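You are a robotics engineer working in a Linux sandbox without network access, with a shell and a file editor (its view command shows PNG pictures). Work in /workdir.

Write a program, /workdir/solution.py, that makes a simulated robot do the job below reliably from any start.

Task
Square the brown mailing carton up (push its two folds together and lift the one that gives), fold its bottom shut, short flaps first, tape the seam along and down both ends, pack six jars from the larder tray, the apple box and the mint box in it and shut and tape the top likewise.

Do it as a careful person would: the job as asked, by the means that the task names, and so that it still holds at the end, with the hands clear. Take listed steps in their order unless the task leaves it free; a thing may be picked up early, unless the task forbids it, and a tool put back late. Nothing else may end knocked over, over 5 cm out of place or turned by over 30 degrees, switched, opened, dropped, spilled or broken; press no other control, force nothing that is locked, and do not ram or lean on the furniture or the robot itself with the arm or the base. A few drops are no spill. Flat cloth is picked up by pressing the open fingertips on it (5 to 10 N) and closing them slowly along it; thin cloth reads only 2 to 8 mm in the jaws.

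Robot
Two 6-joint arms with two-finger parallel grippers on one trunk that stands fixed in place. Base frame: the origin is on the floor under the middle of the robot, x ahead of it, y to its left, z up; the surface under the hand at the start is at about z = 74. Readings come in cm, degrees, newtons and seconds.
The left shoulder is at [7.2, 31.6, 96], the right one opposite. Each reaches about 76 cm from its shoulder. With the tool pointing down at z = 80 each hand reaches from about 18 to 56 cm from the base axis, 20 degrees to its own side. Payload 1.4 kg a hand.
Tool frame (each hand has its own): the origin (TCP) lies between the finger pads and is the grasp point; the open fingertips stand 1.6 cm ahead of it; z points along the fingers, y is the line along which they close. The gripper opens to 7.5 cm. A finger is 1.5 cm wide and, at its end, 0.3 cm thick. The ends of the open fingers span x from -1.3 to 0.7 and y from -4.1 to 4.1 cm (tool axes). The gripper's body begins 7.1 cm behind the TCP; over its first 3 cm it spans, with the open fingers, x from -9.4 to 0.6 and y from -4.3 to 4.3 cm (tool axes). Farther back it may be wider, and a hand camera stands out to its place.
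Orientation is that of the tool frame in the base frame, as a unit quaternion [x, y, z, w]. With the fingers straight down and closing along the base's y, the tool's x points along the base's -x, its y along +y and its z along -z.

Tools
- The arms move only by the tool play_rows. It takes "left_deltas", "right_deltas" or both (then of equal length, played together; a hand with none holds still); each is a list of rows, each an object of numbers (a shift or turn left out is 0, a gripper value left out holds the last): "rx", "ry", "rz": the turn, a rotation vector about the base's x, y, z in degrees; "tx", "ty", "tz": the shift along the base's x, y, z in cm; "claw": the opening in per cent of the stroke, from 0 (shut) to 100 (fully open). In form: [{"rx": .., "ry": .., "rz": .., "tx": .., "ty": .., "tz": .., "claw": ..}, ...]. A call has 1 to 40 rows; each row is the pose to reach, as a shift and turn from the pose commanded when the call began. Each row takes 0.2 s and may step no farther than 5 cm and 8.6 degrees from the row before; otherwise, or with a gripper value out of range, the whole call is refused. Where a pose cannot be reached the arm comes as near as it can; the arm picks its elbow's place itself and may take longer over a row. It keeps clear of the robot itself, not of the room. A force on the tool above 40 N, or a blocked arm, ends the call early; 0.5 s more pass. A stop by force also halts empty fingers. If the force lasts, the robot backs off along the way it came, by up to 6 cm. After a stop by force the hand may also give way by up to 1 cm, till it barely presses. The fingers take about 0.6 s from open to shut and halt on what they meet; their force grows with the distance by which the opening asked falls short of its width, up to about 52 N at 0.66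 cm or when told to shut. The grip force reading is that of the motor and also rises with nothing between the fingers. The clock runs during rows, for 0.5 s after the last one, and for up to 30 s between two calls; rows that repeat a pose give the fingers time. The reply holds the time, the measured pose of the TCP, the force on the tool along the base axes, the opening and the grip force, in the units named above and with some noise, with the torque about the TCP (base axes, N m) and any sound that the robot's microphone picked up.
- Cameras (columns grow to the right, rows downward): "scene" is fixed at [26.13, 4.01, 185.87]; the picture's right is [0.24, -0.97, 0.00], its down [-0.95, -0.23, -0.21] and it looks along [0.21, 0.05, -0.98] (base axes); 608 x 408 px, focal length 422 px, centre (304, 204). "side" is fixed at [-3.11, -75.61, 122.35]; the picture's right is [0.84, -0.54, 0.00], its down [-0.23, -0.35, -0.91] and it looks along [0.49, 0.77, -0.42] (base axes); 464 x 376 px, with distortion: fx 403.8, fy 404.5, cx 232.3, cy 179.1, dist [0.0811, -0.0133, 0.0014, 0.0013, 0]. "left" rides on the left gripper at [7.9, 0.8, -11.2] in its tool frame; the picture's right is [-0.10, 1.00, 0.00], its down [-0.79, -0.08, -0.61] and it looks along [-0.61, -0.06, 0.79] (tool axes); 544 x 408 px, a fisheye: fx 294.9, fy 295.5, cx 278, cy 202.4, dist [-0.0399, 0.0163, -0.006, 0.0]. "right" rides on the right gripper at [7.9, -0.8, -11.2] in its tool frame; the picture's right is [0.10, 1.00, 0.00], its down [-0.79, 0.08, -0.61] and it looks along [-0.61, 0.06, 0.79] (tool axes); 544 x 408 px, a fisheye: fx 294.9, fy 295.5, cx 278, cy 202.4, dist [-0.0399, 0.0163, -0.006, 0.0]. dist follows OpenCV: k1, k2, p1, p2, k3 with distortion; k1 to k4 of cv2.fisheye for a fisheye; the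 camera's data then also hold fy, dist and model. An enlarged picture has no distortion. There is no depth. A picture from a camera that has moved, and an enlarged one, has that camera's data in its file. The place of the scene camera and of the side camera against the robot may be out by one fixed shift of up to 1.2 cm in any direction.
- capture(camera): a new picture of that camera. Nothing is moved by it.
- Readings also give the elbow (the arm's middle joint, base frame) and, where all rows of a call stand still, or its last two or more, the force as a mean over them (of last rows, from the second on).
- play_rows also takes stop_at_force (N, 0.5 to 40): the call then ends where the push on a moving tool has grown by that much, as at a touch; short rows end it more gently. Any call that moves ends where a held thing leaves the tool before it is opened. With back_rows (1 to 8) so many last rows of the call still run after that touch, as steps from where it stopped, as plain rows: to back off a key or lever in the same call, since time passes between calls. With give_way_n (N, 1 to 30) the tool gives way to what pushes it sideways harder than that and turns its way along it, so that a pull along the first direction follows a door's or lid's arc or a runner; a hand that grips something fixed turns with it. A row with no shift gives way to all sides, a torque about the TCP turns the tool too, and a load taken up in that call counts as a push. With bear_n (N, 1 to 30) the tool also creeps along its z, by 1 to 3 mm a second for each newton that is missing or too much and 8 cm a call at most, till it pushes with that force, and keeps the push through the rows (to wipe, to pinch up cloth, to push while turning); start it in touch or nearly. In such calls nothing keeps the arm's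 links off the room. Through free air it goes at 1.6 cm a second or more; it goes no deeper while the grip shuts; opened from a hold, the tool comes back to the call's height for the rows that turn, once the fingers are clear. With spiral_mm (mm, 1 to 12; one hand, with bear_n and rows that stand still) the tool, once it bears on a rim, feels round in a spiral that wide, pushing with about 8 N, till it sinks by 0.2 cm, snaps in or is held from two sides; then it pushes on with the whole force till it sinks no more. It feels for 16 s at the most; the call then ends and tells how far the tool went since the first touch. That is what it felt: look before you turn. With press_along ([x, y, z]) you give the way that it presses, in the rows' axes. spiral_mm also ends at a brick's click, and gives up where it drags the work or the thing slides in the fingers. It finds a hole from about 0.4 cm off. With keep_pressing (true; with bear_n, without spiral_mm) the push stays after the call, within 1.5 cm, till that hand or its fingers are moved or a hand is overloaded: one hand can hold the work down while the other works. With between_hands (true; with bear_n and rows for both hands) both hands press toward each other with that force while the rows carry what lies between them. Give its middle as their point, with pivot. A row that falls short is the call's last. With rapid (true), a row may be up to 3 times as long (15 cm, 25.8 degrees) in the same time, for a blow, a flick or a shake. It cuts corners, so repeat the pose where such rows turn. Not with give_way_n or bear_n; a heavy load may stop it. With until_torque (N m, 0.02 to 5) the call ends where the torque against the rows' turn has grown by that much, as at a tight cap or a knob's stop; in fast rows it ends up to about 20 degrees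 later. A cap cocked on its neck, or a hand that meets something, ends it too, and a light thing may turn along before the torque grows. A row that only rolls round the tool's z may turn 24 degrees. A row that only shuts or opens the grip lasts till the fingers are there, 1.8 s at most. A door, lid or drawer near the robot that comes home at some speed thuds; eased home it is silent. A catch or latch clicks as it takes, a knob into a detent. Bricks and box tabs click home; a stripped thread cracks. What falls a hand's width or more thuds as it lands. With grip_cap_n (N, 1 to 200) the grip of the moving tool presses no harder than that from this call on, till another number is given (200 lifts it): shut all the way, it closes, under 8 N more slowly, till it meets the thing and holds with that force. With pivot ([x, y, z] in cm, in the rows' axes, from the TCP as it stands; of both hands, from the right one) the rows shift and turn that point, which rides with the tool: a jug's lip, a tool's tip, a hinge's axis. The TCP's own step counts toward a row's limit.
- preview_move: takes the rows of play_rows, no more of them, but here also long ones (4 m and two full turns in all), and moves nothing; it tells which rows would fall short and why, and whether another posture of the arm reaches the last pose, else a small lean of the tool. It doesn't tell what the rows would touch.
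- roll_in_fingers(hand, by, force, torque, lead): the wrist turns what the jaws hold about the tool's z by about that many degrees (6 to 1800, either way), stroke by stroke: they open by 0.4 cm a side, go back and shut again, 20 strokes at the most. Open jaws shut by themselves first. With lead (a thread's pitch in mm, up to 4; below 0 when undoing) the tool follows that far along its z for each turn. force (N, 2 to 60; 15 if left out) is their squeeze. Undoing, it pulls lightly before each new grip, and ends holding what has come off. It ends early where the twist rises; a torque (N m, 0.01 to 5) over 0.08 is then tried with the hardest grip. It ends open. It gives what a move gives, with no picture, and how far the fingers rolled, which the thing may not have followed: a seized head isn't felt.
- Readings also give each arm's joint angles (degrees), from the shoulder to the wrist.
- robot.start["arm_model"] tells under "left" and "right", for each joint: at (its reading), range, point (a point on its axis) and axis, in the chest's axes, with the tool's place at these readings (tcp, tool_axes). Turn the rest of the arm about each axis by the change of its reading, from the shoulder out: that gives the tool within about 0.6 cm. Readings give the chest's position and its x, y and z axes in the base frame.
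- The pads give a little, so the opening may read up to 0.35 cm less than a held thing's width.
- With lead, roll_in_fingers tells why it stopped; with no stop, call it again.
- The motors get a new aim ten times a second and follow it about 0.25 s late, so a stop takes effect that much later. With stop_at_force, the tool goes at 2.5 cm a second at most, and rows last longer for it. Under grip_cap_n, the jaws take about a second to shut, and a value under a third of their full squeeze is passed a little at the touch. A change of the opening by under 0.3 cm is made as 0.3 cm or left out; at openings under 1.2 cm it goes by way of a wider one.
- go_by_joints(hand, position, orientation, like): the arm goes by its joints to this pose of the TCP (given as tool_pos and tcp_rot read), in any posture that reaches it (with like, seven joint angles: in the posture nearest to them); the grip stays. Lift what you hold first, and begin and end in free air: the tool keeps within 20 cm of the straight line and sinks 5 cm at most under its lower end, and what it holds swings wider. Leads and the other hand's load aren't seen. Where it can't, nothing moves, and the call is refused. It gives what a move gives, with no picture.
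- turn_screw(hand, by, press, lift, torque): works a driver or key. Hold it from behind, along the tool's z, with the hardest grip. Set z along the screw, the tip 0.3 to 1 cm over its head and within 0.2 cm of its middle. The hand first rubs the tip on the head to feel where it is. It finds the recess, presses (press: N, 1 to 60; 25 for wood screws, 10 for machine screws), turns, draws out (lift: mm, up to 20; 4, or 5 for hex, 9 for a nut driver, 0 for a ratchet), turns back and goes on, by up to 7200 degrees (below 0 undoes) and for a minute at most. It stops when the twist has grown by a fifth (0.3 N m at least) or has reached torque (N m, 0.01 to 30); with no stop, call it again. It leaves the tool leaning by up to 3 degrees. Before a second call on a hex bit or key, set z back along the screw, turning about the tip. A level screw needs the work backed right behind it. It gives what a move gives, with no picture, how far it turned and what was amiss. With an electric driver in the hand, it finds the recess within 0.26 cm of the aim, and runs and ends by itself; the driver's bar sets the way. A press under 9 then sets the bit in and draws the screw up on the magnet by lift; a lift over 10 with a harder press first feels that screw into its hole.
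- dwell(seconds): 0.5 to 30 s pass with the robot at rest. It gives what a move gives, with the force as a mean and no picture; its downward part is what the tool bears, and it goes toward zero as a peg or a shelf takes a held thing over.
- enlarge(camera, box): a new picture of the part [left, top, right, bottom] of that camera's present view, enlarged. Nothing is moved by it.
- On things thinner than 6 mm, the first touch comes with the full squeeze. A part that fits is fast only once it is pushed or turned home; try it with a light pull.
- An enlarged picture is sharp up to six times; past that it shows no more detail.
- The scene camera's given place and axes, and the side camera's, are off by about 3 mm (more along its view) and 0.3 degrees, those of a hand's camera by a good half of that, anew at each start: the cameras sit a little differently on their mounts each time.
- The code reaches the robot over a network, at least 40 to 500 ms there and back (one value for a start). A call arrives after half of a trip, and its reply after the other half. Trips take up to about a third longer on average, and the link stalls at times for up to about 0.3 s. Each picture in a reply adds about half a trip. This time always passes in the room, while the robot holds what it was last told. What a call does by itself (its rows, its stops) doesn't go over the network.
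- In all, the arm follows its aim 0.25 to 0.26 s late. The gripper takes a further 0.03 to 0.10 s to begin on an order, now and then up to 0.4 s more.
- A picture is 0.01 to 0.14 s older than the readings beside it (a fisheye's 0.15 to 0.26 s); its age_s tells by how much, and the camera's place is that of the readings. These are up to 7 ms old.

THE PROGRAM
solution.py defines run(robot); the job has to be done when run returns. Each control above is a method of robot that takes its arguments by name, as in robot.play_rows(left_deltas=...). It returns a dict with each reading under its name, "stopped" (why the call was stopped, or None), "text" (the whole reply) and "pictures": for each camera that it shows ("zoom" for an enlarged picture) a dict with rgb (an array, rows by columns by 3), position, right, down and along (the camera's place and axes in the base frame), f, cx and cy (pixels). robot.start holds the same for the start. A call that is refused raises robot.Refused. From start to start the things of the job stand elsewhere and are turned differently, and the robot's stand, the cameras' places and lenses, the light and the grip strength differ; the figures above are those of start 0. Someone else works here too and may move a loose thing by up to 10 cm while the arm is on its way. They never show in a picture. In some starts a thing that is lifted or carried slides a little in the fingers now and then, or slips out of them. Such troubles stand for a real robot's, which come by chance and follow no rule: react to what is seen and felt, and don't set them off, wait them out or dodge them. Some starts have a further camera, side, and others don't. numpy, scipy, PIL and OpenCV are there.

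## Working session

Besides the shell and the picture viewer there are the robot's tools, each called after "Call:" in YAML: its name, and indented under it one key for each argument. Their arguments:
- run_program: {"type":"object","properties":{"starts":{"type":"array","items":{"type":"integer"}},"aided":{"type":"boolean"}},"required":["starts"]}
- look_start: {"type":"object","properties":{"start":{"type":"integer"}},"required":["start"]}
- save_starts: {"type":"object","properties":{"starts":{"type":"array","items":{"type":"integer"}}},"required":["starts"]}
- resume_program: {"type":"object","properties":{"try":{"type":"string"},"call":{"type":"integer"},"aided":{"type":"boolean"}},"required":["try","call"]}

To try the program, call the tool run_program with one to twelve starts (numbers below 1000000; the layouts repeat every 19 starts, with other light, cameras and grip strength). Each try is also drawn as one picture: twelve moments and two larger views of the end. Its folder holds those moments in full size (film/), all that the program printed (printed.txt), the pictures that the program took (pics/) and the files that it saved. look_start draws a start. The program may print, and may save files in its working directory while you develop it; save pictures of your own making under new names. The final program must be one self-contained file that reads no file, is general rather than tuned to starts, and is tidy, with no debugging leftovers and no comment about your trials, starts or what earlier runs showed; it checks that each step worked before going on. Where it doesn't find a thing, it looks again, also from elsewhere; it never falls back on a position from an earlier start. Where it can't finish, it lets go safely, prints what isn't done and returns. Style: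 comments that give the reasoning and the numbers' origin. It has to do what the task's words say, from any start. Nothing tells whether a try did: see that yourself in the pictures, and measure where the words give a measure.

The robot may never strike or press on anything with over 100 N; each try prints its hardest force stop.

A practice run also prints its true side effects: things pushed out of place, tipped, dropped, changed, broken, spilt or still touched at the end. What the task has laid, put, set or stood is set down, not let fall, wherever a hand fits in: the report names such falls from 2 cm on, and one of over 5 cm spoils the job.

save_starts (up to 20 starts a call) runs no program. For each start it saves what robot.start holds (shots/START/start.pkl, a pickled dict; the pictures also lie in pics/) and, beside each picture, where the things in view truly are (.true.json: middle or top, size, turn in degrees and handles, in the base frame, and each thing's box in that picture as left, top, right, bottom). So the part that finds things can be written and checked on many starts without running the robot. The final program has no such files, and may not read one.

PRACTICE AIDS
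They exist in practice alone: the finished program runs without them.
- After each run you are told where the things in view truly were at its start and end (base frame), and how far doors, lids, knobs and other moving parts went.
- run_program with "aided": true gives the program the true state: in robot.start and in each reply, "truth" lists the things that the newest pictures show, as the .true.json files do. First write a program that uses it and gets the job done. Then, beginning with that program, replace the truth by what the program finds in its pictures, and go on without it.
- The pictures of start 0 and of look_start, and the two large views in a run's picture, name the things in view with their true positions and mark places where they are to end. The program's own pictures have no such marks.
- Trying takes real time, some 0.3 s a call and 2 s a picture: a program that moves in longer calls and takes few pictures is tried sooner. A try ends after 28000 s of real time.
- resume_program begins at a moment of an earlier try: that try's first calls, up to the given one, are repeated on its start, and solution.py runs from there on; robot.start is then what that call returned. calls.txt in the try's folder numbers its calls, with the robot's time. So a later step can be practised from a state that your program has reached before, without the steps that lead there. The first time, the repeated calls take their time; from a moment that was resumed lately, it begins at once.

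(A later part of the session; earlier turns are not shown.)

Call:
run_program:
  starts: [242,243,244,245,246,247,248,249,250,251,252,253]

```text
start 242: the program ran to its end; ended at 976 s after 457 calls; force stops 0; side effects: none; picture: runs/094_start242/film.png
truly, at the start (base frame, cm): jar middle [49.5, 45.7, 77.7], turned -81.0 degrees; brown mailing carton inside top [43.8, 17.5, 81.8], turned -90.0 degrees; jar middle [41.6, 37.3, 77.7], turned -90.0 degrees; jar middle [49.5, 37.3, 77.7], turned -99.0 degrees; jar middle [57.4, 45.7, 77.7], turned -90.0 degrees; jar middle [57.4, 37.3, 77.7], turned -81.0 degrees; jar middle [41.6, 45.7, 77.7], turned -99.0 degrees; apple box middle [45.5, -33.0, 77.6], turned -90.0 degrees; mint box middle [56.5, -33.0, 77.6], turned -90.0 degrees; brown mailing carton back bottom flap middle [39.4, 2.5, 75.1], turned to 0.0 degrees (shut 90.0, open 0.0); brown mailing carton right bottom flap middle [39.8, -1.0, 74.4], turned to -0.0 degrees (shut 90.0, open 0.0); brown mailing carton back wall middle [48.1, 2.5, 75.1], turned to 178.0 degrees (shut 90.0, open 0.0); brown mailing carton right wall middle [48.0, -1.0, 74.4], turned to 2.0 degrees (shut 90.0, open 0.0); brown mailing carton front bottom flap middle [39.4, 17.5, 74.2], turned to 0.0 degrees (shut 90.0, open 0.0); brown mailing carton left bottom flap middle [39.8, 21.0, 74.8], turned to 0.0 degrees (shut 90.0, open 0.0); brown mailing carton back top flap middle [56.7, 2.5, 75.1], turned to 0.0 degrees (shut 90.0, open 0.0)
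truly, at the end (base frame, cm): brown mailing carton middle [46.8, 3.7, 79.0], turned -48.0 degrees; jar middle [34.8, -1.1, 78.0], turned -41.0 degrees; brown mailing carton inside top [41.0, -1.4, 74.8], turned -48.0 degrees; jar middle [35.1, 4.1, 78.0], turned -157.0 degrees; jar middle [41.8, 4.7, 78.0], turned -117.0 degrees; jar middle [40.5, -0.7, 77.6], turned -123.0 degrees; jar middle [45.9, 0.4, 77.9], turned -129.0 degrees; jar middle [38.7, -5.4, 77.8], turned -179.0 degrees; apple box middle [48.0, -5.5, 78.3], turned -45.0 degrees; mint box middle [42.8, -9.3, 78.3], turned -99.0 degrees; larder tray middle [49.5, 41.5, 74.7], turned -90.0 degrees; brown mailing carton left wall middle [33.6, 6.9, 79.0], turned to 89.9 degrees (shut 90.0, open 0.0); brown mailing carton back wall middle [35.3, -6.6, 79.0], turned to 90.1 degrees (shut 90.0, open 0.0); brown mailing carton left top flap middle [36.1, 4.0, 83.4], turned to 90.0 degrees (shut 90.0, open 0.0); red tape gun middle [51.5, -18.6, 76.9], turned 0.0 degrees; brown mailing carton back top flap middle [38.1, -4.0, 83.8], turned to 90.3 degrees (shut 90.0, open 0.0)
truly, parts that move: brown mailing carton back bottom flap turns from 90 (shut) to 0 (open) degrees: 0 at the start, -11.8 to 90.3 on the way, 90 at the end; brown mailing carton right bottom flap turns from 90 (shut) to 0 (open) degrees: -0 at the start, -0 to 107.9 on the way, 89.7 at the end; brown mailing carton back wall turns from 90 (shut) to 0 (open) degrees: 178 at the start, 45 to 178 on the way, 90.1 at the end; brown mailing carton right wall turns from 90 (shut) to 0 (open) degrees: 2 at the start, 2 to 135 on the way, 89.9 at the end; brown mailing carton front bottom flap turns from 90 (shut) to 0 (open) degrees: 0 at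 the start, -0.4 to 90.3 on the way, 90.1 at the end; brown mailing carton left bottom flap turns from 90 (shut) to 0 (open) degrees: 0 at the start, 0 to 100.3 on the way, 89.7 at the end; brown mailing carton back top flap turns from 90 (shut) to 0 (open) degrees: 0 at the start, -1.3 to 90.3 on the way, 90.3 at the end; brown mailing carton left wall turns from 90 (shut) to 0 (open) degrees: 2 at the start, 2 to 100.2 on the way, 89.9 at the end
Done: the carton is packed and taped.

start 243: the program ran to its end; ended at 922 s after 458 calls; force stops 0; side effects: none; picture: runs/094_start243/film.png
truly, at the start (base frame, cm): brown mailing carton middle [43.5, 17.1, 74.2], turned -88.0 degrees; jar middle [49.5, 37.3, 77.7], turned -99.0 degrees; brown mailing carton inside top [39.2, 17.0, 81.8], turned -88.0 degrees; jar middle [57.4, 45.7, 77.7], turned -90.0 degrees; jar middle [41.6, 37.3, 77.7], turned -90.0 degrees; jar middle [49.5, 45.7, 77.7], turned -81.0 degrees; jar middle [41.6, 45.7, 77.7], turned -99.0 degrees; jar middle [57.4, 37.3, 77.7], turned -81.0 degrees; apple box middle [47.4, -34.6, 77.6], turned -64.0 degrees; mint box middle [56.5, -35.3, 77.6], turned -87.0 degrees; brown mailing carton back bottom flap middle [35.2, 1.9, 75.1], turned to 0.0 degrees (shut 90.0, open 0.0); brown mailing carton right bottom flap middle [35.7, -1.6, 74.4], turned to -0.0 degrees (shut 90.0, open 0.0); brown mailing carton back wall middle [43.9, 2.2, 75.1], turned to 178.0 degrees (shut 90.0, open 0.0); brown mailing carton right wall middle [44.0, -1.4, 74.4], turned to 2.0 degrees (shut 90.0, open 0.0); brown mailing carton front bottom flap middle [34.8, 16.9, 74.2], turned to 0.0 degrees (shut 90.0, open 0.0); brown mailing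 carton left bottom flap middle [35.1, 20.4, 74.8], turned to 0.0 degrees (shut 90.0, open 0.0)
truly, at the end (base frame, cm): brown mailing carton middle [46.4, 5.8, 79.0], turned -40.0 degrees; jar middle [35.3, -0.6, 78.0], turned -30.0 degrees; brown mailing carton inside top [41.4, 0.0, 74.8], turned -40.0 degrees; jar middle [34.7, 4.5, 78.0], turned -150.0 degrees; jar middle [41.2, 6.1, 78.0], turned -107.0 degrees; jar middle [41.3, 0.4, 77.6], turned -86.0 degrees; jar middle [45.9, 2.5, 77.8], turned 29.0 degrees; jar middle [39.7, -4.4, 77.8], turned -34.0 degrees; apple box middle [49.1, -3.1, 78.3], turned -37.0 degrees; mint box middle [44.5, -7.6, 78.3], turned -91.0 degrees; larder tray middle [49.5, 41.5, 74.7], turned -90.0 degrees; brown mailing carton back wall middle [37.0, -6.3, 79.0], turned to 92.6 degrees (shut 90.0, open 0.0); brown mailing carton back top flap middle [39.4, -3.4, 83.8], turned to 90.3 degrees (shut 90.0, open 0.0); brown mailing carton left wall middle [33.2, 7.0, 79.0], turned to 87.4 degrees (shut 90.0, open 0.0); brown mailing carton left top flap middle [36.2, 4.6, 83.4], turned to 90.0 degrees (shut 90.0, open 0.0); brown mailing carton right top flap middle [47.2, -5.1, 83.4], turned to 90.0 degrees (shut 90.0, open 0.0)
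truly, parts that move: brown mailing carton back bottom flap turns from 90 (shut) to 0 (open) degrees: 0 at the start, -12.6 to 90.3 on the way, 90 at the end; brown mailing carton right bottom flap turns from 90 (shut) to 0 (open) degrees: -0 at the start, -0 to 108.2 on the way, 89.7 at the end; brown mailing carton back wall turns from 90 (shut) to 0 (open) degrees: 178 at the start, 45 to 178 on the way, 92.6 at the end; brown mailing carton right wall turns from 90 (shut) to 0 (open) degrees: 2 at the start, 2 to 135 on the way, 87.4 at the end; brown mailing carton front bottom flap turns from 90 (shut) to 0 (open) degrees: 0 at the start, -1.3 to 90.3 on the way, 90 at the end; brown mailing carton left bottom flap turns from 90 (shut) to 0 (open) degrees: 0 at the start, 0 to 103.7 on the way, 89.7 at the end; brown mailing carton left wall turns from 90 (shut) to 0 (open) degrees: 2 at the start, 2 to 100.1 on the way, 87.4 at the end; brown mailing carton left top flap turns from 90 (shut) to 0 (open) degrees: 0 at the start, -0.2 to 99.9 on the way, 90 at the end
Done: the carton is packed and taped.

start 244: the program ran to its end; ended at 1019 s after 443 calls; force stops 0; side effects: none; picture: runs/094_start244/film.png
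truly, at the start (base frame, cm): brown mailing carton middle [40.5, 8.6, 74.2], turned -95.0 degrees; jar middle [36.6, 32.3, 77.7], turned -90.0 degrees; brown mailing carton inside top [36.3, 8.9, 81.8], turned -95.0 degrees; jar middle [44.5, 40.7, 77.7], turned -81.0 degrees; jar middle [52.4, 40.7, 77.7], turned -90.0 degrees; jar middle [44.5, 32.3, 77.7], turned -99.0 degrees; jar middle [52.4, 32.3, 77.7], turned -81.0 degrees; jar middle [36.6, 40.7, 77.7], turned -99.0 degrees; apple box middle [42.1, -37.8, 77.6], turned -76.0 degrees; mint box middle [49.2, -38.5, 77.6], turned -74.0 degrees; brown mailing carton back bottom flap middle [30.7, -5.7, 75.1], turned to 0.0 degrees (shut 90.0, open 0.0); brown mailing carton back wall middle [39.3, -6.4, 75.1], turned to 178.0 degrees (shut 90.0, open 0.0); brown mailing carton front bottom flap middle [31.9, 9.3, 74.2], turned to 0.0 degrees (shut 90.0, open 0.0); brown mailing carton left bottom flap middle [32.5, 12.7, 74.8], turned to 0.0 degrees (shut 90.0, open 0.0); larder tray middle [44.5, 36.5, 74.7], turned -90.0 degrees; brown mailing carton left wall middle [40.8, 12.1, 74.8], turned to 2.0 degrees (shut 90.0, open 0.0)
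truly, at the end (base frame, cm): brown mailing carton middle [46.7, 3.9, 79.0], turned -44.0 degrees; jar middle [35.0, -1.8, 78.0], turned -34.0 degrees; brown mailing carton inside top [41.4, -1.5, 74.8], turned -44.0 degrees; jar middle [35.1, 3.4, 78.0], turned -152.0 degrees; jar middle [41.3, 3.8, 78.0], turned 171.0 degrees; jar middle [41.9, -2.0, 77.6], turned -116.0 degrees; jar middle [46.1, 0.7, 77.8], turned -164.0 degrees; jar middle [39.1, -6.1, 77.6], turned 29.0 degrees; apple box middle [48.8, -5.2, 78.3], turned -41.0 degrees; mint box middle [44.1, -9.3, 78.3], turned 85.0 degrees; larder tray middle [44.5, 36.5, 74.7], turned -90.0 degrees; red tape gun middle [48.1, -25.5, 76.9], turned 5.0 degrees; brown mailing carton back wall middle [36.4, -7.5, 79.0], turned to 92.6 degrees (shut 90.0, open 0.0); brown mailing carton back top flap middle [39.1, -4.8, 83.8], turned to 90.3 degrees (shut 90.0, open 0.0); brown mailing carton left wall middle [33.6, 6.0, 79.0], turned to 87.4 degrees (shut 90.0, open 0.0); brown mailing carton right top flap middle [46.7, -7.0, 83.4], turned to 90.0 degrees (shut 90.0, open 0.0)
truly, parts that move: brown mailing carton back bottom flap turns from 90 (shut) to 0 (open) degrees: 0 at the start, -13.2 to 90.3 on the way, 90 at the end; brown mailing carton back wall turns from 90 (shut) to 0 (open) degrees: 178 at the start, 45 to 178 on the way, 92.6 at the end; brown mailing carton front bottom flap turns from 90 (shut) to 0 (open) degrees: 0 at the start, 0 to 90.3 on the way, 90 at the end; brown mailing carton left bottom flap turns from 90 (shut) to 0 (open) degrees: 0 at the start, 0 to 101.4 on the way, 89.7 at the end; brown mailing carton left wall turns from 90 (shut) to 0 (open) degrees: 2 at the start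, 2 to 100.6 on the way, 87.4 at the end; brown mailing carton left top flap turns from 90 (shut) to 0 (open) degrees: 0 at the start, -0.4 to 99.9 on the way, 90 at the end; brown mailing carton right wall turns from 90 (shut) to 0 (open) degrees: 2 at the start, 2 to 135 on the way, 87.4 at the end; brown mailing carton right top flap turns from 90 (shut) to 0 (open) degrees: -0 at the start, -0 to 100.8 on the way, 90 at the end
Done: the carton is packed and taped.

start 245: the program ran to its end; ended at 960 s after 501 calls; force stops 0; side effects: none; picture: runs/094_start245/film.png
truly, at the start (base frame, cm): brown mailing carton middle [41.9, 4.4, 74.2], turned -64.0 degrees; jar middle [49.5, 27.3, 77.7], turned -99.0 degrees; brown mailing carton inside top [38.1, 2.5, 81.8], turned -64.0 degrees; jar middle [41.6, 35.7, 77.7], turned -99.0 degrees; jar middle [49.5, 35.7, 77.7], turned -81.0 degrees; jar middle [57.4, 35.7, 77.7], turned -90.0 degrees; jar middle [57.4, 27.3, 77.7], turned -81.0 degrees; jar middle [41.6, 27.3, 77.7], turned -90.0 degrees; apple box middle [46.9, -43.6, 77.6], turned -105.0 degrees; mint box middle [56.9, -42.1, 77.6], turned -77.0 degrees; brown mailing carton front bottom flap middle [34.2, 0.5, 74.2], turned to 0.0 degrees (shut 90.0, open 0.0); brown mailing carton left bottom flap middle [33.0, 3.9, 74.8], turned to 0.0 degrees (shut 90.0, open 0.0); brown mailing carton back bottom flap middle [40.8, -12.9, 75.1], turned to 0.0 degrees (shut 90.0, open 0.0); brown mailing carton right bottom flap middle [42.7, -15.9, 74.4], turned to -0.0 degrees (shut 90.0, open 0.0); brown mailing carton left wall middle [40.4, 7.5, 74.8], turned to 2.0 degrees (shut 90.0, open 0.0); brown mailing carton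 back wall middle [48.6, -9.1, 75.1], turned to 178.0 degrees (shut 90.0, open 0.0)
truly, at the end (base frame, cm): brown mailing carton middle [46.6, 2.7, 79.0], turned -51.0 degrees; jar middle [34.3, -2.2, 78.0], turned -38.0 degrees; brown mailing carton inside top [40.6, -2.2, 74.8], turned -51.0 degrees; jar middle [34.9, 3.6, 78.0], turned -160.0 degrees; jar middle [41.5, 3.7, 78.0], turned -119.0 degrees; jar middle [40.4, -1.8, 77.6], turned -132.0 degrees; jar middle [45.4, -1.0, 77.9], turned -111.0 degrees; jar middle [38.3, -6.4, 77.8], turned 56.0 degrees; apple box middle [47.9, -6.9, 78.3], turned -47.0 degrees; mint box middle [42.5, -11.0, 78.3], turned -101.0 degrees; larder tray middle [49.5, 31.5, 74.7], turned -90.0 degrees; red tape gun middle [53.6, -28.8, 76.9], turned -9.0 degrees; brown mailing carton back wall middle [35.1, -7.5, 79.0], turned to 92.6 degrees (shut 90.0, open 0.0); brown mailing carton back top flap middle [38.1, -5.1, 83.8], turned to 90.3 degrees (shut 90.0, open 0.0); brown mailing carton right top flap middle [45.4, -8.2, 83.4], turned to 90.0 degrees (shut 90.0, open 0.0); brown mailing carton left wall middle [33.7, 6.2, 79.0], turned to 87.4 degrees (shut 90.0, open 0.0)
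truly, parts that move: brown mailing carton front bottom flap turns from 90 (shut) to 0 (open) degrees: 0 at the start, -0.7 to 90.3 on the way, 90 at the end; brown mailing carton left bottom flap turns from 90 (shut) to 0 (open) degrees: 0 at the start, 0 to 106.2 on the way, 89.7 at the end; brown mailing carton back bottom flap turns from 90 (shut) to 0 (open) degrees: 0 at the start, -13.1 to 90.4 on the way, 90 at the end; brown mailing carton right bottom flap turns from 90 (shut) to 0 (open) degrees: -0 at the start, -0 to 112.1 on the way, 89.7 at the end; brown mailing carton left wall turns from 90 (shut) to 0 (open) degrees: 2 at the start, 2 to 135 on the way, 87.4 at the end; brown mailing carton back wall turns from 90 (shut) to 0 (open) degrees: 178 at the start, 45 to 178 on the way, 92.6 at the end; brown mailing carton right wall turns from 90 (shut) to 0 (open) degrees: 2 at the start, 2 to 135 on the way, 87.4 at the end; brown mailing carton left top flap turns from 90 (shut) to 0 (open) degrees: 0 at the start, -0.1 to 98.1 on the way, 90 at the end
Done: the carton is packed and taped.

start 246: the program ran to its end; ended at 1004 s after 512 calls; force stops 0; side effects: none; picture: runs/094_start246/film.png
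truly, at the start (base frame, cm): brown mailing carton middle [39.3, 6.5, 74.2], turned -72.0 degrees; jar middle [36.6, 27.3, 77.7], turned -90.0 degrees; brown mailing carton inside top [35.3, 5.2, 81.8], turned -72.0 degrees; jar middle [36.6, 35.7, 77.7], turned -99.0 degrees; jar middle [52.4, 35.7, 77.7], turned -90.0 degrees; jar middle [44.5, 35.7, 77.7], turned -81.0 degrees; jar middle [44.5, 27.3, 77.7], turned -99.0 degrees; jar middle [52.4, 27.3, 77.7], turned -81.0 degrees; apple box middle [37.7, -44.4, 77.6], turned -100.0 degrees; mint box middle [50.7, -44.4, 77.6], turned -99.0 degrees; red tape gun middle [46.9, -25.9, 76.9], turned 18.0 degrees; brown mailing carton right bottom flap middle [37.2, -13.7, 74.4], turned to -0.0 degrees (shut 90.0, open 0.0); brown mailing carton back bottom flap middle [35.7, -10.5, 75.1], turned to 0.0 degrees (shut 90.0, open 0.0); larder tray middle [44.5, 31.5, 74.7], turned -90.0 degrees; brown mailing carton back wall middle [43.9, -7.8, 75.1], turned to 178.0 degrees (shut 90.0, open 0.0)
truly, at the end (base frame, cm): brown mailing carton middle [46.0, 3.9, 79.0], turned -47.0 degrees; jar middle [34.2, -1.1, 78.0], turned -37.0 degrees; brown mailing carton inside top [40.4, -1.3, 74.8], turned -47.0 degrees; jar middle [34.6, 3.9, 78.0], turned -156.0 degrees; jar middle [40.8, 4.7, 78.0], turned 172.0 degrees; jar middle [39.9, -0.7, 77.6], turned -120.0 degrees; jar middle [44.9, 0.3, 77.9], turned -171.0 degrees; jar middle [38.3, -5.4, 77.6], turned 3.0 degrees; apple box middle [47.6, -5.5, 78.3], turned -43.0 degrees; mint box middle [42.6, -9.8, 78.3], turned -97.0 degrees; larder tray middle [44.5, 31.5, 74.7], turned -90.0 degrees; red tape gun middle [46.6, -26.0, 76.9], turned 19.0 degrees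; brown mailing carton back wall middle [35.1, -6.9, 79.0], turned to 91.7 degrees (shut 90.0, open 0.0); brown mailing carton back top flap middle [37.9, -4.3, 83.8], turned to 90.3 degrees (shut 90.0, open 0.0); brown mailing carton left wall middle [32.9, 6.6, 79.0], turned to 88.3 degrees (shut 90.0, open 0.0); brown mailing carton right top flap middle [45.6, -6.9, 83.4], turned to 90.0 degrees (shut 90.0, open 0.0)
truly, parts that move: brown mailing carton right bottom flap turns from 90 (shut) to 0 (open) degrees: -0 at the start, -0 to 107.2 on the way, 89.7 at the end; brown mailing carton back bottom flap turns from 90 (shut) to 0 (open) degrees: 0 at the start, -11.3 to 90.3 on the way, 90 at the end; brown mailing carton back wall turns from 90 (shut) to 0 (open) degrees: 178 at the start, 45 to 178 on the way, 91.7 at the end; brown mailing carton left top flap turns from 90 (shut) to 0 (open) degrees: 0 at the start, -0.5 to 100.2 on the way, 90 at the end; brown mailing carton left wall turns from 90 (shut) to 0 (open) degrees: 2 at the start, 2 to 135 on the way, 88.3 at the end; brown mailing carton right wall turns from 90 (shut) to 0 (open) degrees: 2 at the start, 2 to 135 on the way, 88.3 at the end; brown mailing carton front top flap turns from 90 (shut) to 0 (open) degrees: 0 at the start, -9.6 to 90.3 on the way, 90.3 at the end; brown mailing carton right top flap turns from 90 (shut) to 0 (open) degrees: -0 at the start, -0 to 101.1 on the way, 90 at the end
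Done: the carton is packed and taped.

start 247: the program ran to its end; ended at 936 s after 452 calls; force stops 0; side effects: none; picture: runs/094_start247/film.png
truly, at the start (base frame, cm): brown mailing carton middle [41.0, 13.6, 74.2], turned -87.0 degrees; jar middle [36.6, 40.7, 77.7], turned -99.0 degrees; brown mailing carton inside top [36.8, 13.4, 81.8], turned -87.0 degrees; jar middle [44.5, 32.3, 77.7], turned -99.0 degrees; jar middle [52.4, 40.7, 77.7], turned -90.0 degrees; jar middle [44.5, 40.7, 77.7], turned -81.0 degrees; jar middle [52.4, 32.3, 77.7], turned -81.0 degrees; jar middle [36.6, 32.3, 77.7], turned -90.0 degrees; apple box middle [39.9, -38.1, 77.6], turned -88.0 degrees; mint box middle [54.3, -39.4, 77.6], turned -67.0 degrees; brown mailing carton back bottom flap middle [33.2, -1.8, 75.1], turned to 0.0 degrees (shut 90.0, open 0.0); brown mailing carton right bottom flap middle [33.7, -5.3, 74.4], turned to -0.0 degrees (shut 90.0, open 0.0); brown mailing carton back wall middle [41.8, -1.3, 75.1], turned to 178.0 degrees (shut 90.0, open 0.0); larder tray middle [44.5, 36.5, 74.7], turned -90.0 degrees; brown mailing carton right wall middle [42.0, -4.9, 74.4], turned to 2.0 degrees (shut 90.0, open 0.0); brown mailing carton left bottom flap middle [32.6, 16.7, 74.8], turned to 0.0 degrees (shut 90.0, open 0.0)
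truly, at the end (base frame, cm): brown mailing carton middle [46.4, 4.7, 79.0], turned -41.0 degrees; jar middle [35.2, -2.3, 78.0], turned -29.0 degrees; brown mailing carton inside top [41.3, -1.1, 74.8], turned -41.0 degrees; jar middle [35.0, 3.5, 78.0], turned -148.0 degrees; jar middle [41.4, 4.6, 78.0], turned 176.0 degrees; jar middle [41.2, -0.9, 77.6], turned -115.0 degrees; jar middle [46.2, 1.2, 77.9], turned -151.0 degrees; jar middle [39.7, -5.8, 77.8], turned 25.0 degrees; apple box middle [49.1, -4.5, 78.3], turned -38.0 degrees; mint box middle [44.6, -9.0, 78.3], turned -92.0 degrees; larder tray middle [44.5, 36.5, 74.7], turned -90.0 degrees; red tape gun middle [47.7, -21.6, 76.9], turned 8.0 degrees; brown mailing carton left wall middle [33.1, 6.0, 79.0], turned to 87.4 degrees (shut 90.0, open 0.0); brown mailing carton left top flap middle [36.1, 3.6, 83.4], turned to 90.0 degrees (shut 90.0, open 0.0); brown mailing carton back wall middle [36.8, -7.4, 79.0], turned to 92.6 degrees (shut 90.0, open 0.0); brown mailing carton back top flap middle [39.3, -4.5, 83.8], turned to 90.3 degrees (shut 90.0, open 0.0)
truly, parts that move: brown mailing carton back bottom flap turns from 90 (shut) to 0 (open) degrees: 0 at the start, -10.9 to 90.3 on the way, 90 at the end; brown mailing carton right bottom flap turns from 90 (shut) to 0 (open) degrees: -0 at the start, -0 to 108.3 on the way, 89.7 at the end; brown mailing carton back wall turns from 90 (shut) to 0 (open) degrees: 178 at the start, 45 to 178 on the way, 92.6 at the end; brown mailing carton right wall turns from 90 (shut) to 0 (open) degrees: 2 at the start, 2 to 135 on the way, 87.4 at the end; brown mailing carton left bottom flap turns from 90 (shut) to 0 (open) degrees: 0 at the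 start, 0 to 105.5 on the way, 89.7 at the end; brown mailing carton left wall turns from 90 (shut) to 0 (open) degrees: 2 at the start, 2 to 100.8 on the way, 87.4 at the end; brown mailing carton left top flap turns from 90 (shut) to 0 (open) degrees: 0 at the start, 0 to 101.1 on the way, 90 at the end; brown mailing carton front bottom flap turns from 90 (shut) to 0 (open) degrees: 0 at the start, -0.7 to 90.3 on the way, 90 at the end
Done: the carton is packed and taped.

start 248: the program ran to its end; ended at 1034 s after 495 calls; force stops 0; side effects: none; picture: runs/094_start248/film.png
truly, at the start (base frame, cm): brown mailing carton middle [49.0, -10.9, 74.2], turned -113.0 degrees; jar middle [46.6, 17.3, 77.7], turned -90.0 degrees; brown mailing carton inside top [45.1, -9.3, 81.9], turned -113.0 degrees; jar middle [62.4, 17.3, 77.7], turned -81.0 degrees; jar middle [62.4, 25.7, 77.7], turned -90.0 degrees; jar middle [46.6, 25.7, 77.7], turned -99.0 degrees; jar middle [54.5, 25.7, 77.7], turned -81.0 degrees; jar middle [54.5, 17.3, 77.7], turned -99.0 degrees; apple box middle [48.6, -54.3, 77.6], turned -89.0 degrees; mint box middle [64.2, -55.4, 77.6], turned -102.0 degrees; brown mailing carton back bottom flap middle [35.2, -21.4, 75.1], turned to 0.0 degrees (shut 90.0, open 0.0); brown mailing carton right bottom flap middle [34.2, -24.8, 74.4], turned to -0.0 degrees (shut 90.0, open 0.0); brown mailing carton front bottom flap middle [41.0, -7.6, 74.2], turned to 0.0 degrees (shut 90.0, open 0.0); brown mailing carton back wall middle [43.2, -24.8, 75.1], turned to 178.0 degrees (shut 90.0, open 0.0); brown mailing carton right wall middle [41.8, -28.0, 74.4], turned to 2.0 degrees (shut 90.0, open 0.0); brown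 mailing carton left bottom flap middle [42.7, -4.5, 74.9], turned to 0.0 degrees (shut 90.0, open 0.0)
truly, at the end (base frame, cm): brown mailing carton middle [45.4, 3.3, 79.0], turned -46.0 degrees; jar middle [33.7, -2.1, 78.0], turned -36.0 degrees; brown mailing carton inside top [39.8, -2.0, 74.8], turned -46.0 degrees; jar middle [33.8, 3.2, 78.0], turned -154.0 degrees; jar middle [40.3, 4.1, 78.0], turned 82.0 degrees; jar middle [39.8, -1.5, 77.6], turned 162.0 degrees; jar middle [44.6, -0.1, 77.9], turned 124.0 degrees; jar middle [37.9, -6.2, 77.8], turned -40.0 degrees; apple box middle [47.2, -5.8, 78.3], turned -42.0 degrees; mint box middle [42.4, -10.2, 78.3], turned -97.0 degrees; red tape gun middle [56.9, -37.1, 76.9], turned -2.0 degrees; brown mailing carton back wall middle [34.7, -7.7, 79.0], turned to 92.6 degrees (shut 90.0, open 0.0); brown mailing carton back top flap middle [37.5, -5.1, 83.8], turned to 90.3 degrees (shut 90.0, open 0.0); brown mailing carton right top flap middle [45.0, -7.6, 83.4], turned to 90.0 degrees (shut 90.0, open 0.0); brown mailing carton left wall middle [32.3, 5.9, 79.0], turned to 87.4 degrees (shut 90.0, open 0.0); larder tray middle [54.5, 21.5, 74.7], turned -90.0 degrees
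truly, parts that move: brown mailing carton back bottom flap turns from 90 (shut) to 0 (open) degrees: 0 at the start, -10.7 to 90.3 on the way, 90 at the end; brown mailing carton right bottom flap turns from 90 (shut) to 0 (open) degrees: -0 at the start, -0 to 107.6 on the way, 89.7 at the end; brown mailing carton front bottom flap turns from 90 (shut) to 0 (open) degrees: 0 at the start, -0.6 to 90.3 on the way, 90 at the end; brown mailing carton back wall turns from 90 (shut) to 0 (open) degrees: 178 at the start, 45 to 178 on the way, 92.6 at the end; brown mailing carton right wall turns from 90 (shut) to 0 (open) degrees: 2 at the start, 2 to 135 on the way, 87.4 at the end; brown mailing carton left bottom flap turns from 90 (shut) to 0 (open) degrees: 0 at the start, 0 to 103.1 on the way, 89.7 at the end; brown mailing carton back top flap turns from 90 (shut) to 0 (open) degrees: 0.3 at the start, -1.2 to 90.3 on the way, 90.3 at the end; brown mailing carton right top flap turns from 90 (shut) to 0 (open) degrees: -0 at the start, -0 to 101.1 on the way, 90 at the end
Done: the carton is packed and taped.

start 249: the program ran to its end; ended at 926 s after 457 calls; force stops 0; side effects: none; picture: runs/094_start249/film.png
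truly, at the start (base frame, cm): brown mailing carton middle [42.4, 0.3, 74.2], turned -110.0 degrees; jar middle [57.4, 30.7, 77.7], turned -90.0 degrees; brown mailing carton inside top [38.4, 1.7, 81.8], turned -110.0 degrees; jar middle [57.4, 22.3, 77.7], turned -81.0 degrees; jar middle [49.5, 30.7, 77.7], turned -81.0 degrees; jar middle [49.5, 22.3, 77.7], turned -99.0 degrees; jar middle [41.6, 30.7, 77.7], turned -99.0 degrees; jar middle [41.6, 22.3, 77.7], turned -90.0 degrees; apple box middle [43.8, -51.8, 77.6], turned -102.0 degrees; mint box middle [56.1, -49.3, 77.6], turned -58.0 degrees; brown mailing carton back bottom flap middle [29.1, -10.8, 75.1], turned to 0.0 degrees (shut 90.0, open 0.0); brown mailing carton back wall middle [37.1, -13.8, 75.1], turned to 178.0 degrees (shut 90.0, open 0.0); brown mailing carton right bottom flap middle [28.2, -14.2, 74.4], turned to -0.0 degrees (shut 90.0, open 0.0); brown mailing carton right wall middle [35.9, -17.1, 74.4], turned to 2.0 degrees (shut 90.0, open 0.0); brown mailing carton back top flap middle [45.2, -16.8, 75.1], turned to 0.0 degrees (shut 90.0, open 0.0); brown mailing carton right top flap middle [43.6, -19.9, 74.4], turned to -0.0 degrees (shut 90.0, open 0.0)
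truly, at the end (base frame, cm): brown mailing carton middle [45.9, 2.3, 79.0], turned -50.0 degrees; jar middle [33.8, -2.4, 78.0], turned -40.0 degrees; brown mailing carton inside top [40.0, -2.6, 74.8], turned -50.0 degrees; jar middle [34.5, 2.7, 78.0], turned -159.0 degrees; jar middle [40.8, 3.2, 78.0], turned -118.0 degrees; jar middle [39.8, -2.3, 77.6], turned -125.0 degrees; jar middle [44.8, -1.4, 77.9], turned -101.0 degrees; jar middle [37.6, -6.8, 77.8], turned 56.0 degrees; apple box middle [47.1, -7.2, 78.3], turned -47.0 degrees; mint box middle [41.9, -11.1, 78.3], turned -101.0 degrees; larder tray middle [49.5, 26.5, 74.7], turned -90.0 degrees; red tape gun middle [52.9, -31.5, 76.9], turned 16.0 degrees; brown mailing carton back wall middle [34.5, -8.0, 79.0], turned to 92.4 degrees (shut 90.0, open 0.0); brown mailing carton back top flap middle [37.5, -5.6, 83.8], turned to 90.3 degrees (shut 90.0, open 0.0); brown mailing carton right top flap middle [44.9, -8.6, 83.4], turned to 90.0 degrees (shut 90.0, open 0.0); brown mailing carton left wall middle [33.1, 5.7, 79.0], turned to 87.6 degrees (shut 90.0, open 0.0)
truly, parts that move: brown mailing carton back bottom flap turns from 90 (shut) to 0 (open) degrees: 0 at the start, -11.1 to 90.3 on the way, 90 at the end; brown mailing carton back wall turns from 90 (shut) to 0 (open) degrees: 178 at the start, 45 to 178 on the way, 92.4 at the end; brown mailing carton right bottom flap turns from 90 (shut) to 0 (open) degrees: -0 at the start, -0 to 106.6 on the way, 89.7 at the end; brown mailing carton right wall turns from 90 (shut) to 0 (open) degrees: 2 at the start, 2 to 135 on the way, 87.6 at the end; brown mailing carton back top flap turns from 90 (shut) to 0 (open) degrees: 0 at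 the start, -1.4 to 90.3 on the way, 90.3 at the end; brown mailing carton right top flap turns from 90 (shut) to 0 (open) degrees: -0 at the start, -0 to 101.1 on the way, 90 at the end; brown mailing carton front top flap turns from 90 (shut) to 0 (open) degrees: 0 at the start, -10.4 to 90.3 on the way, 90.3 at the end; brown mailing carton left wall turns from 90 (shut) to 0 (open) degrees: 2 at the start, 2 to 135 on the way, 87.6 at the end
Done: the carton is packed and taped.

start 250: the program ran to its end; ended at 1061 s after 483 calls; force stops 0; side effects: none; picture: runs/094_start250/film.png
truly, at the start (base frame, cm): brown mailing carton middle [42.4, 1.3, 74.2], turned -78.0 degrees; jar middle [57.4, 30.7, 77.7], turned -90.0 degrees; brown mailing carton inside top [38.3, 0.4, 81.8], turned -78.0 degrees; jar middle [49.5, 22.3, 77.7], turned -99.0 degrees; jar middle [41.6, 22.3, 77.7], turned -90.0 degrees; jar middle [41.6, 30.7, 77.7], turned -99.0 degrees; jar middle [57.4, 22.3, 77.7], turned -81.0 degrees; jar middle [49.5, 30.7, 77.7], turned -81.0 degrees; apple box middle [48.5, -47.3, 77.6], turned -69.0 degrees; mint box middle [56.0, -47.6, 77.6], turned -59.0 degrees; brown mailing carton front bottom flap middle [34.0, -0.5, 74.2], turned to 0.0 degrees (shut 90.0, open 0.0); brown mailing carton left bottom flap middle [33.6, 3.1, 74.8], turned to 0.0 degrees (shut 90.0, open 0.0); brown mailing carton back bottom flap middle [37.0, -15.2, 75.1], turned to 0.0 degrees (shut 90.0, open 0.0); brown mailing carton left wall middle [41.7, 4.7, 74.8], turned to 2.0 degrees (shut 90.0, open 0.0); larder tray middle [49.5, 26.5, 74.7], turned -90.0 degrees; brown mailing carton right bottom flap middle [38.0, -18.5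, 74.4], turned to -0.0 degrees (shut 90.0, open 0.0)
truly, at the end (base frame, cm): brown mailing carton middle [45.0, 4.7, 79.0], turned -44.0 degrees; jar middle [33.7, -1.6, 78.0], turned -34.0 degrees; brown mailing carton inside top [39.7, -0.9, 74.8], turned -44.0 degrees; jar middle [33.7, 3.5, 78.0], turned -153.0 degrees; jar middle [39.7, 4.5, 78.0], turned 100.0 degrees; jar middle [39.5, -1.0, 77.6], turned -119.0 degrees; jar middle [44.3, 0.6, 77.9], turned 21.0 degrees; jar middle [37.8, -5.7, 77.8], turned -30.0 degrees; apple box middle [47.4, -4.5, 78.3], turned -40.0 degrees; mint box middle [42.6, -9.0, 78.3], turned -94.0 degrees; red tape gun middle [51.0, -31.8, 76.9], turned 14.0 degrees; larder tray middle [49.5, 26.5, 74.7], turned -90.0 degrees; brown mailing carton left wall middle [31.8, 6.7, 79.0], turned to 87.9 degrees (shut 90.0, open 0.0); brown mailing carton left top flap middle [34.7, 4.1, 83.4], turned to 90.0 degrees (shut 90.0, open 0.0); brown mailing carton back wall middle [34.8, -6.8, 79.0], turned to 92.1 degrees (shut 90.0, open 0.0); brown mailing carton back top flap middle [37.4, -4.0, 83.8], turned to 90.3 degrees (shut 90.0, open 0.0)
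truly, parts that move: brown mailing carton front bottom flap turns from 90 (shut) to 0 (open) degrees: 0 at the start, -0.1 to 90.3 on the way, 90.1 at the end; brown mailing carton left bottom flap turns from 90 (shut) to 0 (open) degrees: 0 at the start, 0 to 105.9 on the way, 89.7 at the end; brown mailing carton back bottom flap turns from 90 (shut) to 0 (open) degrees: 0 at the start, -11.5 to 90.3 on the way, 90 at the end; brown mailing carton left wall turns from 90 (shut) to 0 (open) degrees: 2 at the start, 2 to 135 on the way, 87.9 at the end; brown mailing carton right bottom flap turns from 90 (shut) to 0 (open) degrees: -0 at the start, -0 to 110.6 on the way, 89.7 at the end; brown mailing carton right wall turns from 90 (shut) to 0 (open) degrees: 2 at the start, 2 to 135 on the way, 87.9 at the end; brown mailing carton back wall turns from 90 (shut) to 0 (open) degrees: 178 at the start, 45 to 178 on the way, 92.1 at the end; brown mailing carton right top flap turns from 90 (shut) to 0 (open) degrees: -0 at the start, -0 to 101.5 on the way, 90 at the end
Done: the carton is packed and taped.

start 251: the program ran to its end; ended at 1641 s after 687 calls; force stops 0; side effects: none; picture: runs/094_start251/film.png
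truly, at the start (base frame, cm): brown mailing carton middle [46.8, -1.4, 74.2], turned -110.0 degrees; jar middle [54.5, 17.3, 77.7], turned -99.0 degrees; brown mailing carton inside top [42.8, 0.0, 81.8], turned -110.0 degrees; jar middle [54.5, 25.7, 77.7], turned -81.0 degrees; jar middle [62.4, 17.3, 77.7], turned -81.0 degrees; jar middle [62.4, 25.7, 77.7], turned -90.0 degrees; jar middle [46.6, 25.7, 77.7], turned -99.0 degrees; jar middle [46.6, 17.3, 77.7], turned -90.0 degrees; apple box middle [48.8, -52.2, 77.6], turned -100.0 degrees; mint box middle [63.3, -55.7, 77.6], turned -74.0 degrees; brown mailing carton back bottom flap middle [33.6, -12.6, 75.1], turned to 0.0 degrees (shut 90.0, open 0.0); brown mailing carton right bottom flap middle [32.7, -16.0, 74.4], turned to -0.0 degrees (shut 90.0, open 0.0); brown mailing carton back wall middle [41.7, -15.5, 75.1], turned to 178.0 degrees (shut 90.0, open 0.0); brown mailing carton right wall middle [40.5, -18.9, 74.4], turned to 2.0 degrees (shut 90.0, open 0.0); brown mailing carton front bottom flap middle [38.7, 1.5, 74.2], turned to 0.0 degrees (shut 90.0, open 0.0); brown mailing carton back top flap middle [49.8, -18.5, 75.1], turned to 0.0 degrees (shut 90.0, open 0.0)
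truly, at the end (base frame, cm): brown mailing carton middle [46.5, 3.6, 79.0], turned -48.0 degrees; jar middle [34.6, -1.1, 78.0], turned -39.0 degrees; brown mailing carton inside top [40.7, -1.5, 74.8], turned -48.0 degrees; jar middle [35.2, 4.5, 78.0], turned -157.0 degrees; jar middle [41.3, 4.5, 78.0], turned -84.0 degrees; jar middle [40.5, -0.9, 77.6], turned 144.0 degrees; jar middle [45.4, 0.4, 77.8], turned 139.0 degrees; jar middle [38.5, -5.4, 77.6], turned -65.0 degrees; apple box middle [47.7, -5.6, 78.3], turned -46.0 degrees; mint box middle [42.6, -9.6, 78.3], turned -100.0 degrees; red tape gun middle [56.2, -36.1, 76.9], turned -9.0 degrees; brown mailing carton back wall middle [35.3, -7.0, 79.0], turned to 92.0 degrees (shut 90.0, open 0.0); brown mailing carton left wall middle [33.5, 6.7, 79.0], turned to 88.0 degrees (shut 90.0, open 0.0); brown mailing carton back top flap middle [38.2, -4.5, 83.8], turned to 90.3 degrees (shut 90.0, open 0.0); brown mailing carton right top flap middle [45.7, -7.3, 83.4], turned to 90.0 degrees (shut 90.0, open 0.0); brown mailing carton left top flap middle [36.1, 3.9, 83.4], turned to 90.0 degrees (shut 90.0, open 0.0)
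truly, parts that move: brown mailing carton back bottom flap turns from 90 (shut) to 0 (open) degrees: 0 at the start, -11.5 to 90.3 on the way, 90 at the end; brown mailing carton right bottom flap turns from 90 (shut) to 0 (open) degrees: -0 at the start, -0 to 107 on the way, 89.7 at the end; brown mailing carton back wall turns from 90 (shut) to 0 (open) degrees: 178 at the start, 45 to 178 on the way, 92 at the end; brown mailing carton right wall turns from 90 (shut) to 0 (open) degrees: 2 at the start, 2 to 135 on the way, 88 at the end; brown mailing carton front bottom flap turns from 90 (shut) to 0 (open) degrees: 0 at the start, 0 to 90.3 on the way, 90 at the end; brown mailing carton back top flap turns from 90 (shut) to 0 (open) degrees: 0 at the start, -1.3 to 90.3 on the way, 90.3 at the end; brown mailing carton right top flap turns from 90 (shut) to 0 (open) degrees: -0 at the start, -0 to 100.6 on the way, 90 at the end; brown mailing carton left bottom flap turns from 90 (shut) to 0 (open) degrees: 0 at the start, 0 to 103.5 on the way, 89.7 at the end
Done: the carton is packed and taped.

start 252: the program ran to its end; ended at 1092 s after 542 calls; force stops 1, the hardest at 40 N; side effects: none; picture: runs/094_start252/film.png
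truly, at the start (base frame, cm): jar middle [62.4, 45.7, 77.7], turned -90.0 degrees; brown mailing carton inside top [45.4, 19.0, 81.8], turned -90.0 degrees; jar middle [54.5, 45.7, 77.7], turned -81.0 degrees; jar middle [46.6, 45.7, 77.7], turned -99.0 degrees; jar middle [54.5, 37.3, 77.7], turned -99.0 degrees; jar middle [46.6, 37.3, 77.7], turned -90.0 degrees; jar middle [62.4, 37.3, 77.7], turned -81.0 degrees; apple box middle [47.6, -33.5, 77.6], turned -109.0 degrees; mint box middle [61.1, -35.3, 77.6], turned -93.0 degrees; brown mailing carton back bottom flap middle [40.9, 4.0, 75.1], turned to 0.0 degrees (shut 90.0, open 0.0); brown mailing carton right bottom flap middle [41.3, 0.5, 74.4], turned to -0.0 degrees (shut 90.0, open 0.0); brown mailing carton left bottom flap middle [41.4, 22.5, 74.8], turned to 0.0 degrees (shut 90.0, open 0.0); brown mailing carton front bottom flap middle [41.0, 19.0, 74.2], turned to 0.0 degrees (shut 90.0, open 0.0); brown mailing carton back wall middle [49.6, 4.0, 75.1], turned to 178.0 degrees (shut 90.0, open 0.0); brown mailing carton left wall middle [49.6, 22.5, 74.8], turned to 2.0 degrees (shut 90.0, open 0.0); larder tray middle [54.5, 41.5, 74.7], turned -90.0 degrees
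truly, at the end (base frame, cm): brown mailing carton middle [45.5, 1.3, 79.0], turned -51.0 degrees; jar middle [32.9, -3.3, 78.0], turned -48.0 degrees; brown mailing carton inside top [39.5, -3.5, 74.8], turned -51.0 degrees; jar middle [33.6, 1.9, 78.0], turned -152.0 degrees; jar middle [39.8, 2.1, 78.0], turned -121.0 degrees; jar middle [38.7, -3.3, 77.6], turned -34.0 degrees; jar middle [44.7, -2.1, 77.9], turned 134.0 degrees; jar middle [36.7, -7.8, 77.6], turned -48.0 degrees; apple box middle [44.7, -6.9, 78.3], turned -24.0 degrees; mint box middle [41.5, -12.6, 78.3], turned 77.0 degrees; larder tray middle [54.5, 41.5, 74.7], turned -90.0 degrees; brown mailing carton back wall middle [33.9, -8.9, 79.0], turned to 92.6 degrees (shut 90.0, open 0.0); brown mailing carton back top flap middle [36.9, -6.5, 83.8], turned to 90.3 degrees (shut 90.0, open 0.0); brown mailing carton right top flap middle [44.2, -9.6, 83.4], turned to 90.0 degrees (shut 90.0, open 0.0); brown mailing carton right wall middle [46.7, -12.5, 79.0], turned to 87.4 degrees (shut 90.0, open 0.0); brown mailing carton left wall middle [32.7, 4.9, 79.0], turned to 87.4 degrees (shut 90.0, open 0.0)
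truly, parts that move: brown mailing carton back bottom flap turns from 90 (shut) to 0 (open) degrees: 0 at the start, -11 to 90.3 on the way, 90 at the end; brown mailing carton right bottom flap turns from 90 (shut) to 0 (open) degrees: -0 at the start, -0 to 109.4 on the way, 89.7 at the end; brown mailing carton left bottom flap turns from 90 (shut) to 0 (open) degrees: 0 at the start, 0 to 105.6 on the way, 89.7 at the end; brown mailing carton front bottom flap turns from 90 (shut) to 0 (open) degrees: 0 at the start, -1.4 to 90.3 on the way, 90 at the end; brown mailing carton back wall turns from 90 (shut) to 0 (open) degrees: 178 at the start, 45 to 178 on the way, 92.6 at the end; brown mailing carton left wall turns from 90 (shut) to 0 (open) degrees: 2 at the start, 2 to 98.7 on the way, 87.4 at the end; brown mailing carton left top flap turns from 90 (shut) to 0 (open) degrees: 0 at the start, -0.7 to 99.4 on the way, 90 at the end; brown mailing carton front top flap turns from 90 (shut) to 0 (open) degrees: 0 at the start, -8 to 90.4 on the way, 90.3 at the end
Done: the carton is packed and taped.

start 253: the program ran to its end; ended at 1256 s after 576 calls; force stops 0; side effects: none; picture: runs/094_start253/film.png
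truly, at the start (base frame, cm): brown mailing carton middle [42.8, -9.6, 74.2], turned -96.0 degrees; jar middle [49.5, 25.7, 77.7], turned -81.0 degrees; brown mailing carton inside top [38.6, -9.1, 81.9], turned -96.0 degrees; jar middle [49.5, 17.3, 77.7], turned -99.0 degrees; jar middle [57.4, 17.3, 77.7], turned -81.0 degrees; jar middle [41.6, 17.3, 77.7], turned -90.0 degrees; jar middle [41.6, 25.7, 77.7], turned -99.0 degrees; jar middle [57.4, 25.7, 77.7], turned -90.0 degrees; apple box middle [43.9, -52.3, 77.6], turned -83.0 degrees; mint box middle [55.2, -54.7, 77.6], turned -69.0 degrees; brown mailing carton back bottom flap middle [32.6, -23.5, 75.1], turned to 0.0 degrees (shut 90.0, open 0.0); brown mailing carton front bottom flap middle [34.2, -8.6, 74.2], turned to 0.0 degrees (shut 90.0, open 0.0); brown mailing carton left bottom flap middle [35.0, -5.2, 74.9], turned to 0.0 degrees (shut 90.0, open 0.0); brown mailing carton back wall middle [41.1, -24.5, 75.1], turned to 178.0 degrees (shut 90.0, open 0.0); brown mailing carton left wall middle [43.2, -6.1, 74.9], turned to 2.0 degrees (shut 90.0, open 0.0); brown mailing carton back top flap middle [49.7, -25.4, 75.1], turned to 0.2 degrees (shut 90.0, open 0.0)
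truly, at the end (base frame, cm): brown mailing carton middle [44.2, 0.3, 79.0], turned -50.0 degrees; jar middle [32.1, -4.5, 78.0], turned -40.0 degrees; brown mailing carton inside top [38.3, -4.6, 74.8], turned -50.0 degrees; jar middle [33.0, 0.8, 78.0], turned -159.0 degrees; jar middle [39.0, 1.1, 78.0], turned 92.0 degrees; jar middle [37.8, -4.1, 77.6], turned -122.0 degrees; jar middle [43.2, -3.0, 77.9], turned 29.0 degrees; jar middle [36.0, -8.8, 77.8], turned -144.0 degrees; apple box middle [45.4, -9.0, 78.3], turned 134.0 degrees; mint box middle [40.4, -13.1, 78.3], turned -100.0 degrees; brown mailing carton back wall middle [32.9, -10.1, 79.0], turned to 92.6 degrees (shut 90.0, open 0.0); brown mailing carton right top flap middle [43.1, -10.6, 83.4], turned to 90.0 degrees (shut 90.0, open 0.0); brown mailing carton back top flap middle [35.8, -7.6, 83.8], turned to 90.3 degrees (shut 90.0, open 0.0); red tape gun middle [56.0, -34.6, 76.9], turned -3.0 degrees; larder tray middle [49.5, 21.5, 74.7], turned -90.0 degrees; brown mailing carton right wall middle [45.7, -13.4, 79.0], turned to 87.4 degrees (shut 90.0, open 0.0)
truly, parts that move: brown mailing carton back bottom flap turns from 90 (shut) to 0 (open) degrees: 0 at the start, -10.6 to 90.3 on the way, 90 at the end; brown mailing carton front bottom flap turns from 90 (shut) to 0 (open) degrees: 0 at the start, 0 to 90.3 on the way, 90 at the end; brown mailing carton left bottom flap turns from 90 (shut) to 0 (open) degrees: 0 at the start, 0 to 101.3 on the way, 89.7 at the end; brown mailing carton back wall turns from 90 (shut) to 0 (open) degrees: 178 at the start, 45 to 178 on the way, 92.6 at the end; brown mailing carton left wall turns from 90 (shut) to 0 (open) degrees: 2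 at the start, 2 to 101.8 on the way, 87.4 at the end; brown mailing carton back top flap turns from 90 (shut) to 0 (open) degrees: 0.2 at the start, -1.3 to 90.3 on the way, 90.3 at the end; brown mailing carton right wall turns from 90 (shut) to 0 (open) degrees: 2 at the start, 2 to 135 on the way, 87.4 at the end; brown mailing carton right bottom flap turns from 90 (shut) to 0 (open) degrees: -0 at the start, -0 to 105.7 on the way, 89.7 at the end
Done: the carton is packed and taped.
```

```bash
cd /workdir && ls runs/094_start251 && sed -n '1,3p;150,156p' runs/094_start251/calls.txt | cut -c1-260; ls runs/094_start251/pics | wc -l; ls runs/094_start251/pics | grep png | tr '\n' ' ' | cut -c1-900; cat runs/094_start251/pics/$(ls runs/094_start251/pics | grep zoom.json | tail -1) | tr -d ' \n'
```

```text
calls.txt
film
film.png
pics
printed.txt
solution.py
1 3.0 s play_rows
2 3.4 s capture
3 4.0 s enlarge
150 348.4 s play_rows
151 351.0 s play_rows
152 352.8 s play_rows
153 354.5 s play_rows
154 360.9 s play_rows
155 361.3 s enlarge
156 362.8 s capture
276
000_left.png 000_right.png 000_scene.png 000_side.png 002_scene.png 003_zoom.png 004_zoom.png 005_zoom.png 006_zoom.png 007_zoom.png 008_zoom.png 011_left.png 012_right.png 014_left.png 015_right.png 018_left.png 019_right.png 022_left.png 023_right.png 026_left.png 027_right.png 030_left.png 031_right.png 033_left.png 034_right.png 038_left.png 039_right.png 042_scene.png 043_zoom.png 044_zoom.png 045_zoom.png 046_zoom.png 047_zoom.png 048_zoom.png 052_right.png 070_zoom.png 078_zoom.png 082_zoom.png 104_zoom.png 116_zoom.png 119_zoom.png 129_zoom.png 132_zoom.png 138_zoom.png 140_zoom.png 146_zoom.png 148_zoom.png 153_zoom.png 160_zoom.png 163_zoom.png 171_zoom.png 176_zoom.png 181_right.png 188_zoom.png 189_right.png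 220_zoom.png 223_zoom.png 226_zoom.png 235_zoom.png 238_zoom.png 243_right.png 249_zoom.png 250_right.png 259_right.png 265_zoom.png 266_right.png 297_zoom.png 299_zoom.p
{"position":[38.39,18.94,190.35],"right":[-0.9496,-0.3135,0.0],"down":[-0.3047,0.9229,-0.2352],"along":[0.0737,-0.2233,-0.972],"f":972.7,"cx":309.7,"cy":444.1,"age_s":0.126}
```

```bash
cd /workdir && for s in 242 243 244 245 246 247 248 249 250 251 252 253; do echo "== $s"; grep -i "stop\|left the tool\|thud\|refus" runs/094_start$s/calls.txt | grep -vi "stop_at_force[^S]*$" | cut -c1-200 | head -14; done
```

```text
== 242
== 243
== 244
== 245
== 246
== 247
== 248
== 249
== 250
== 251
== 252
== 253
```

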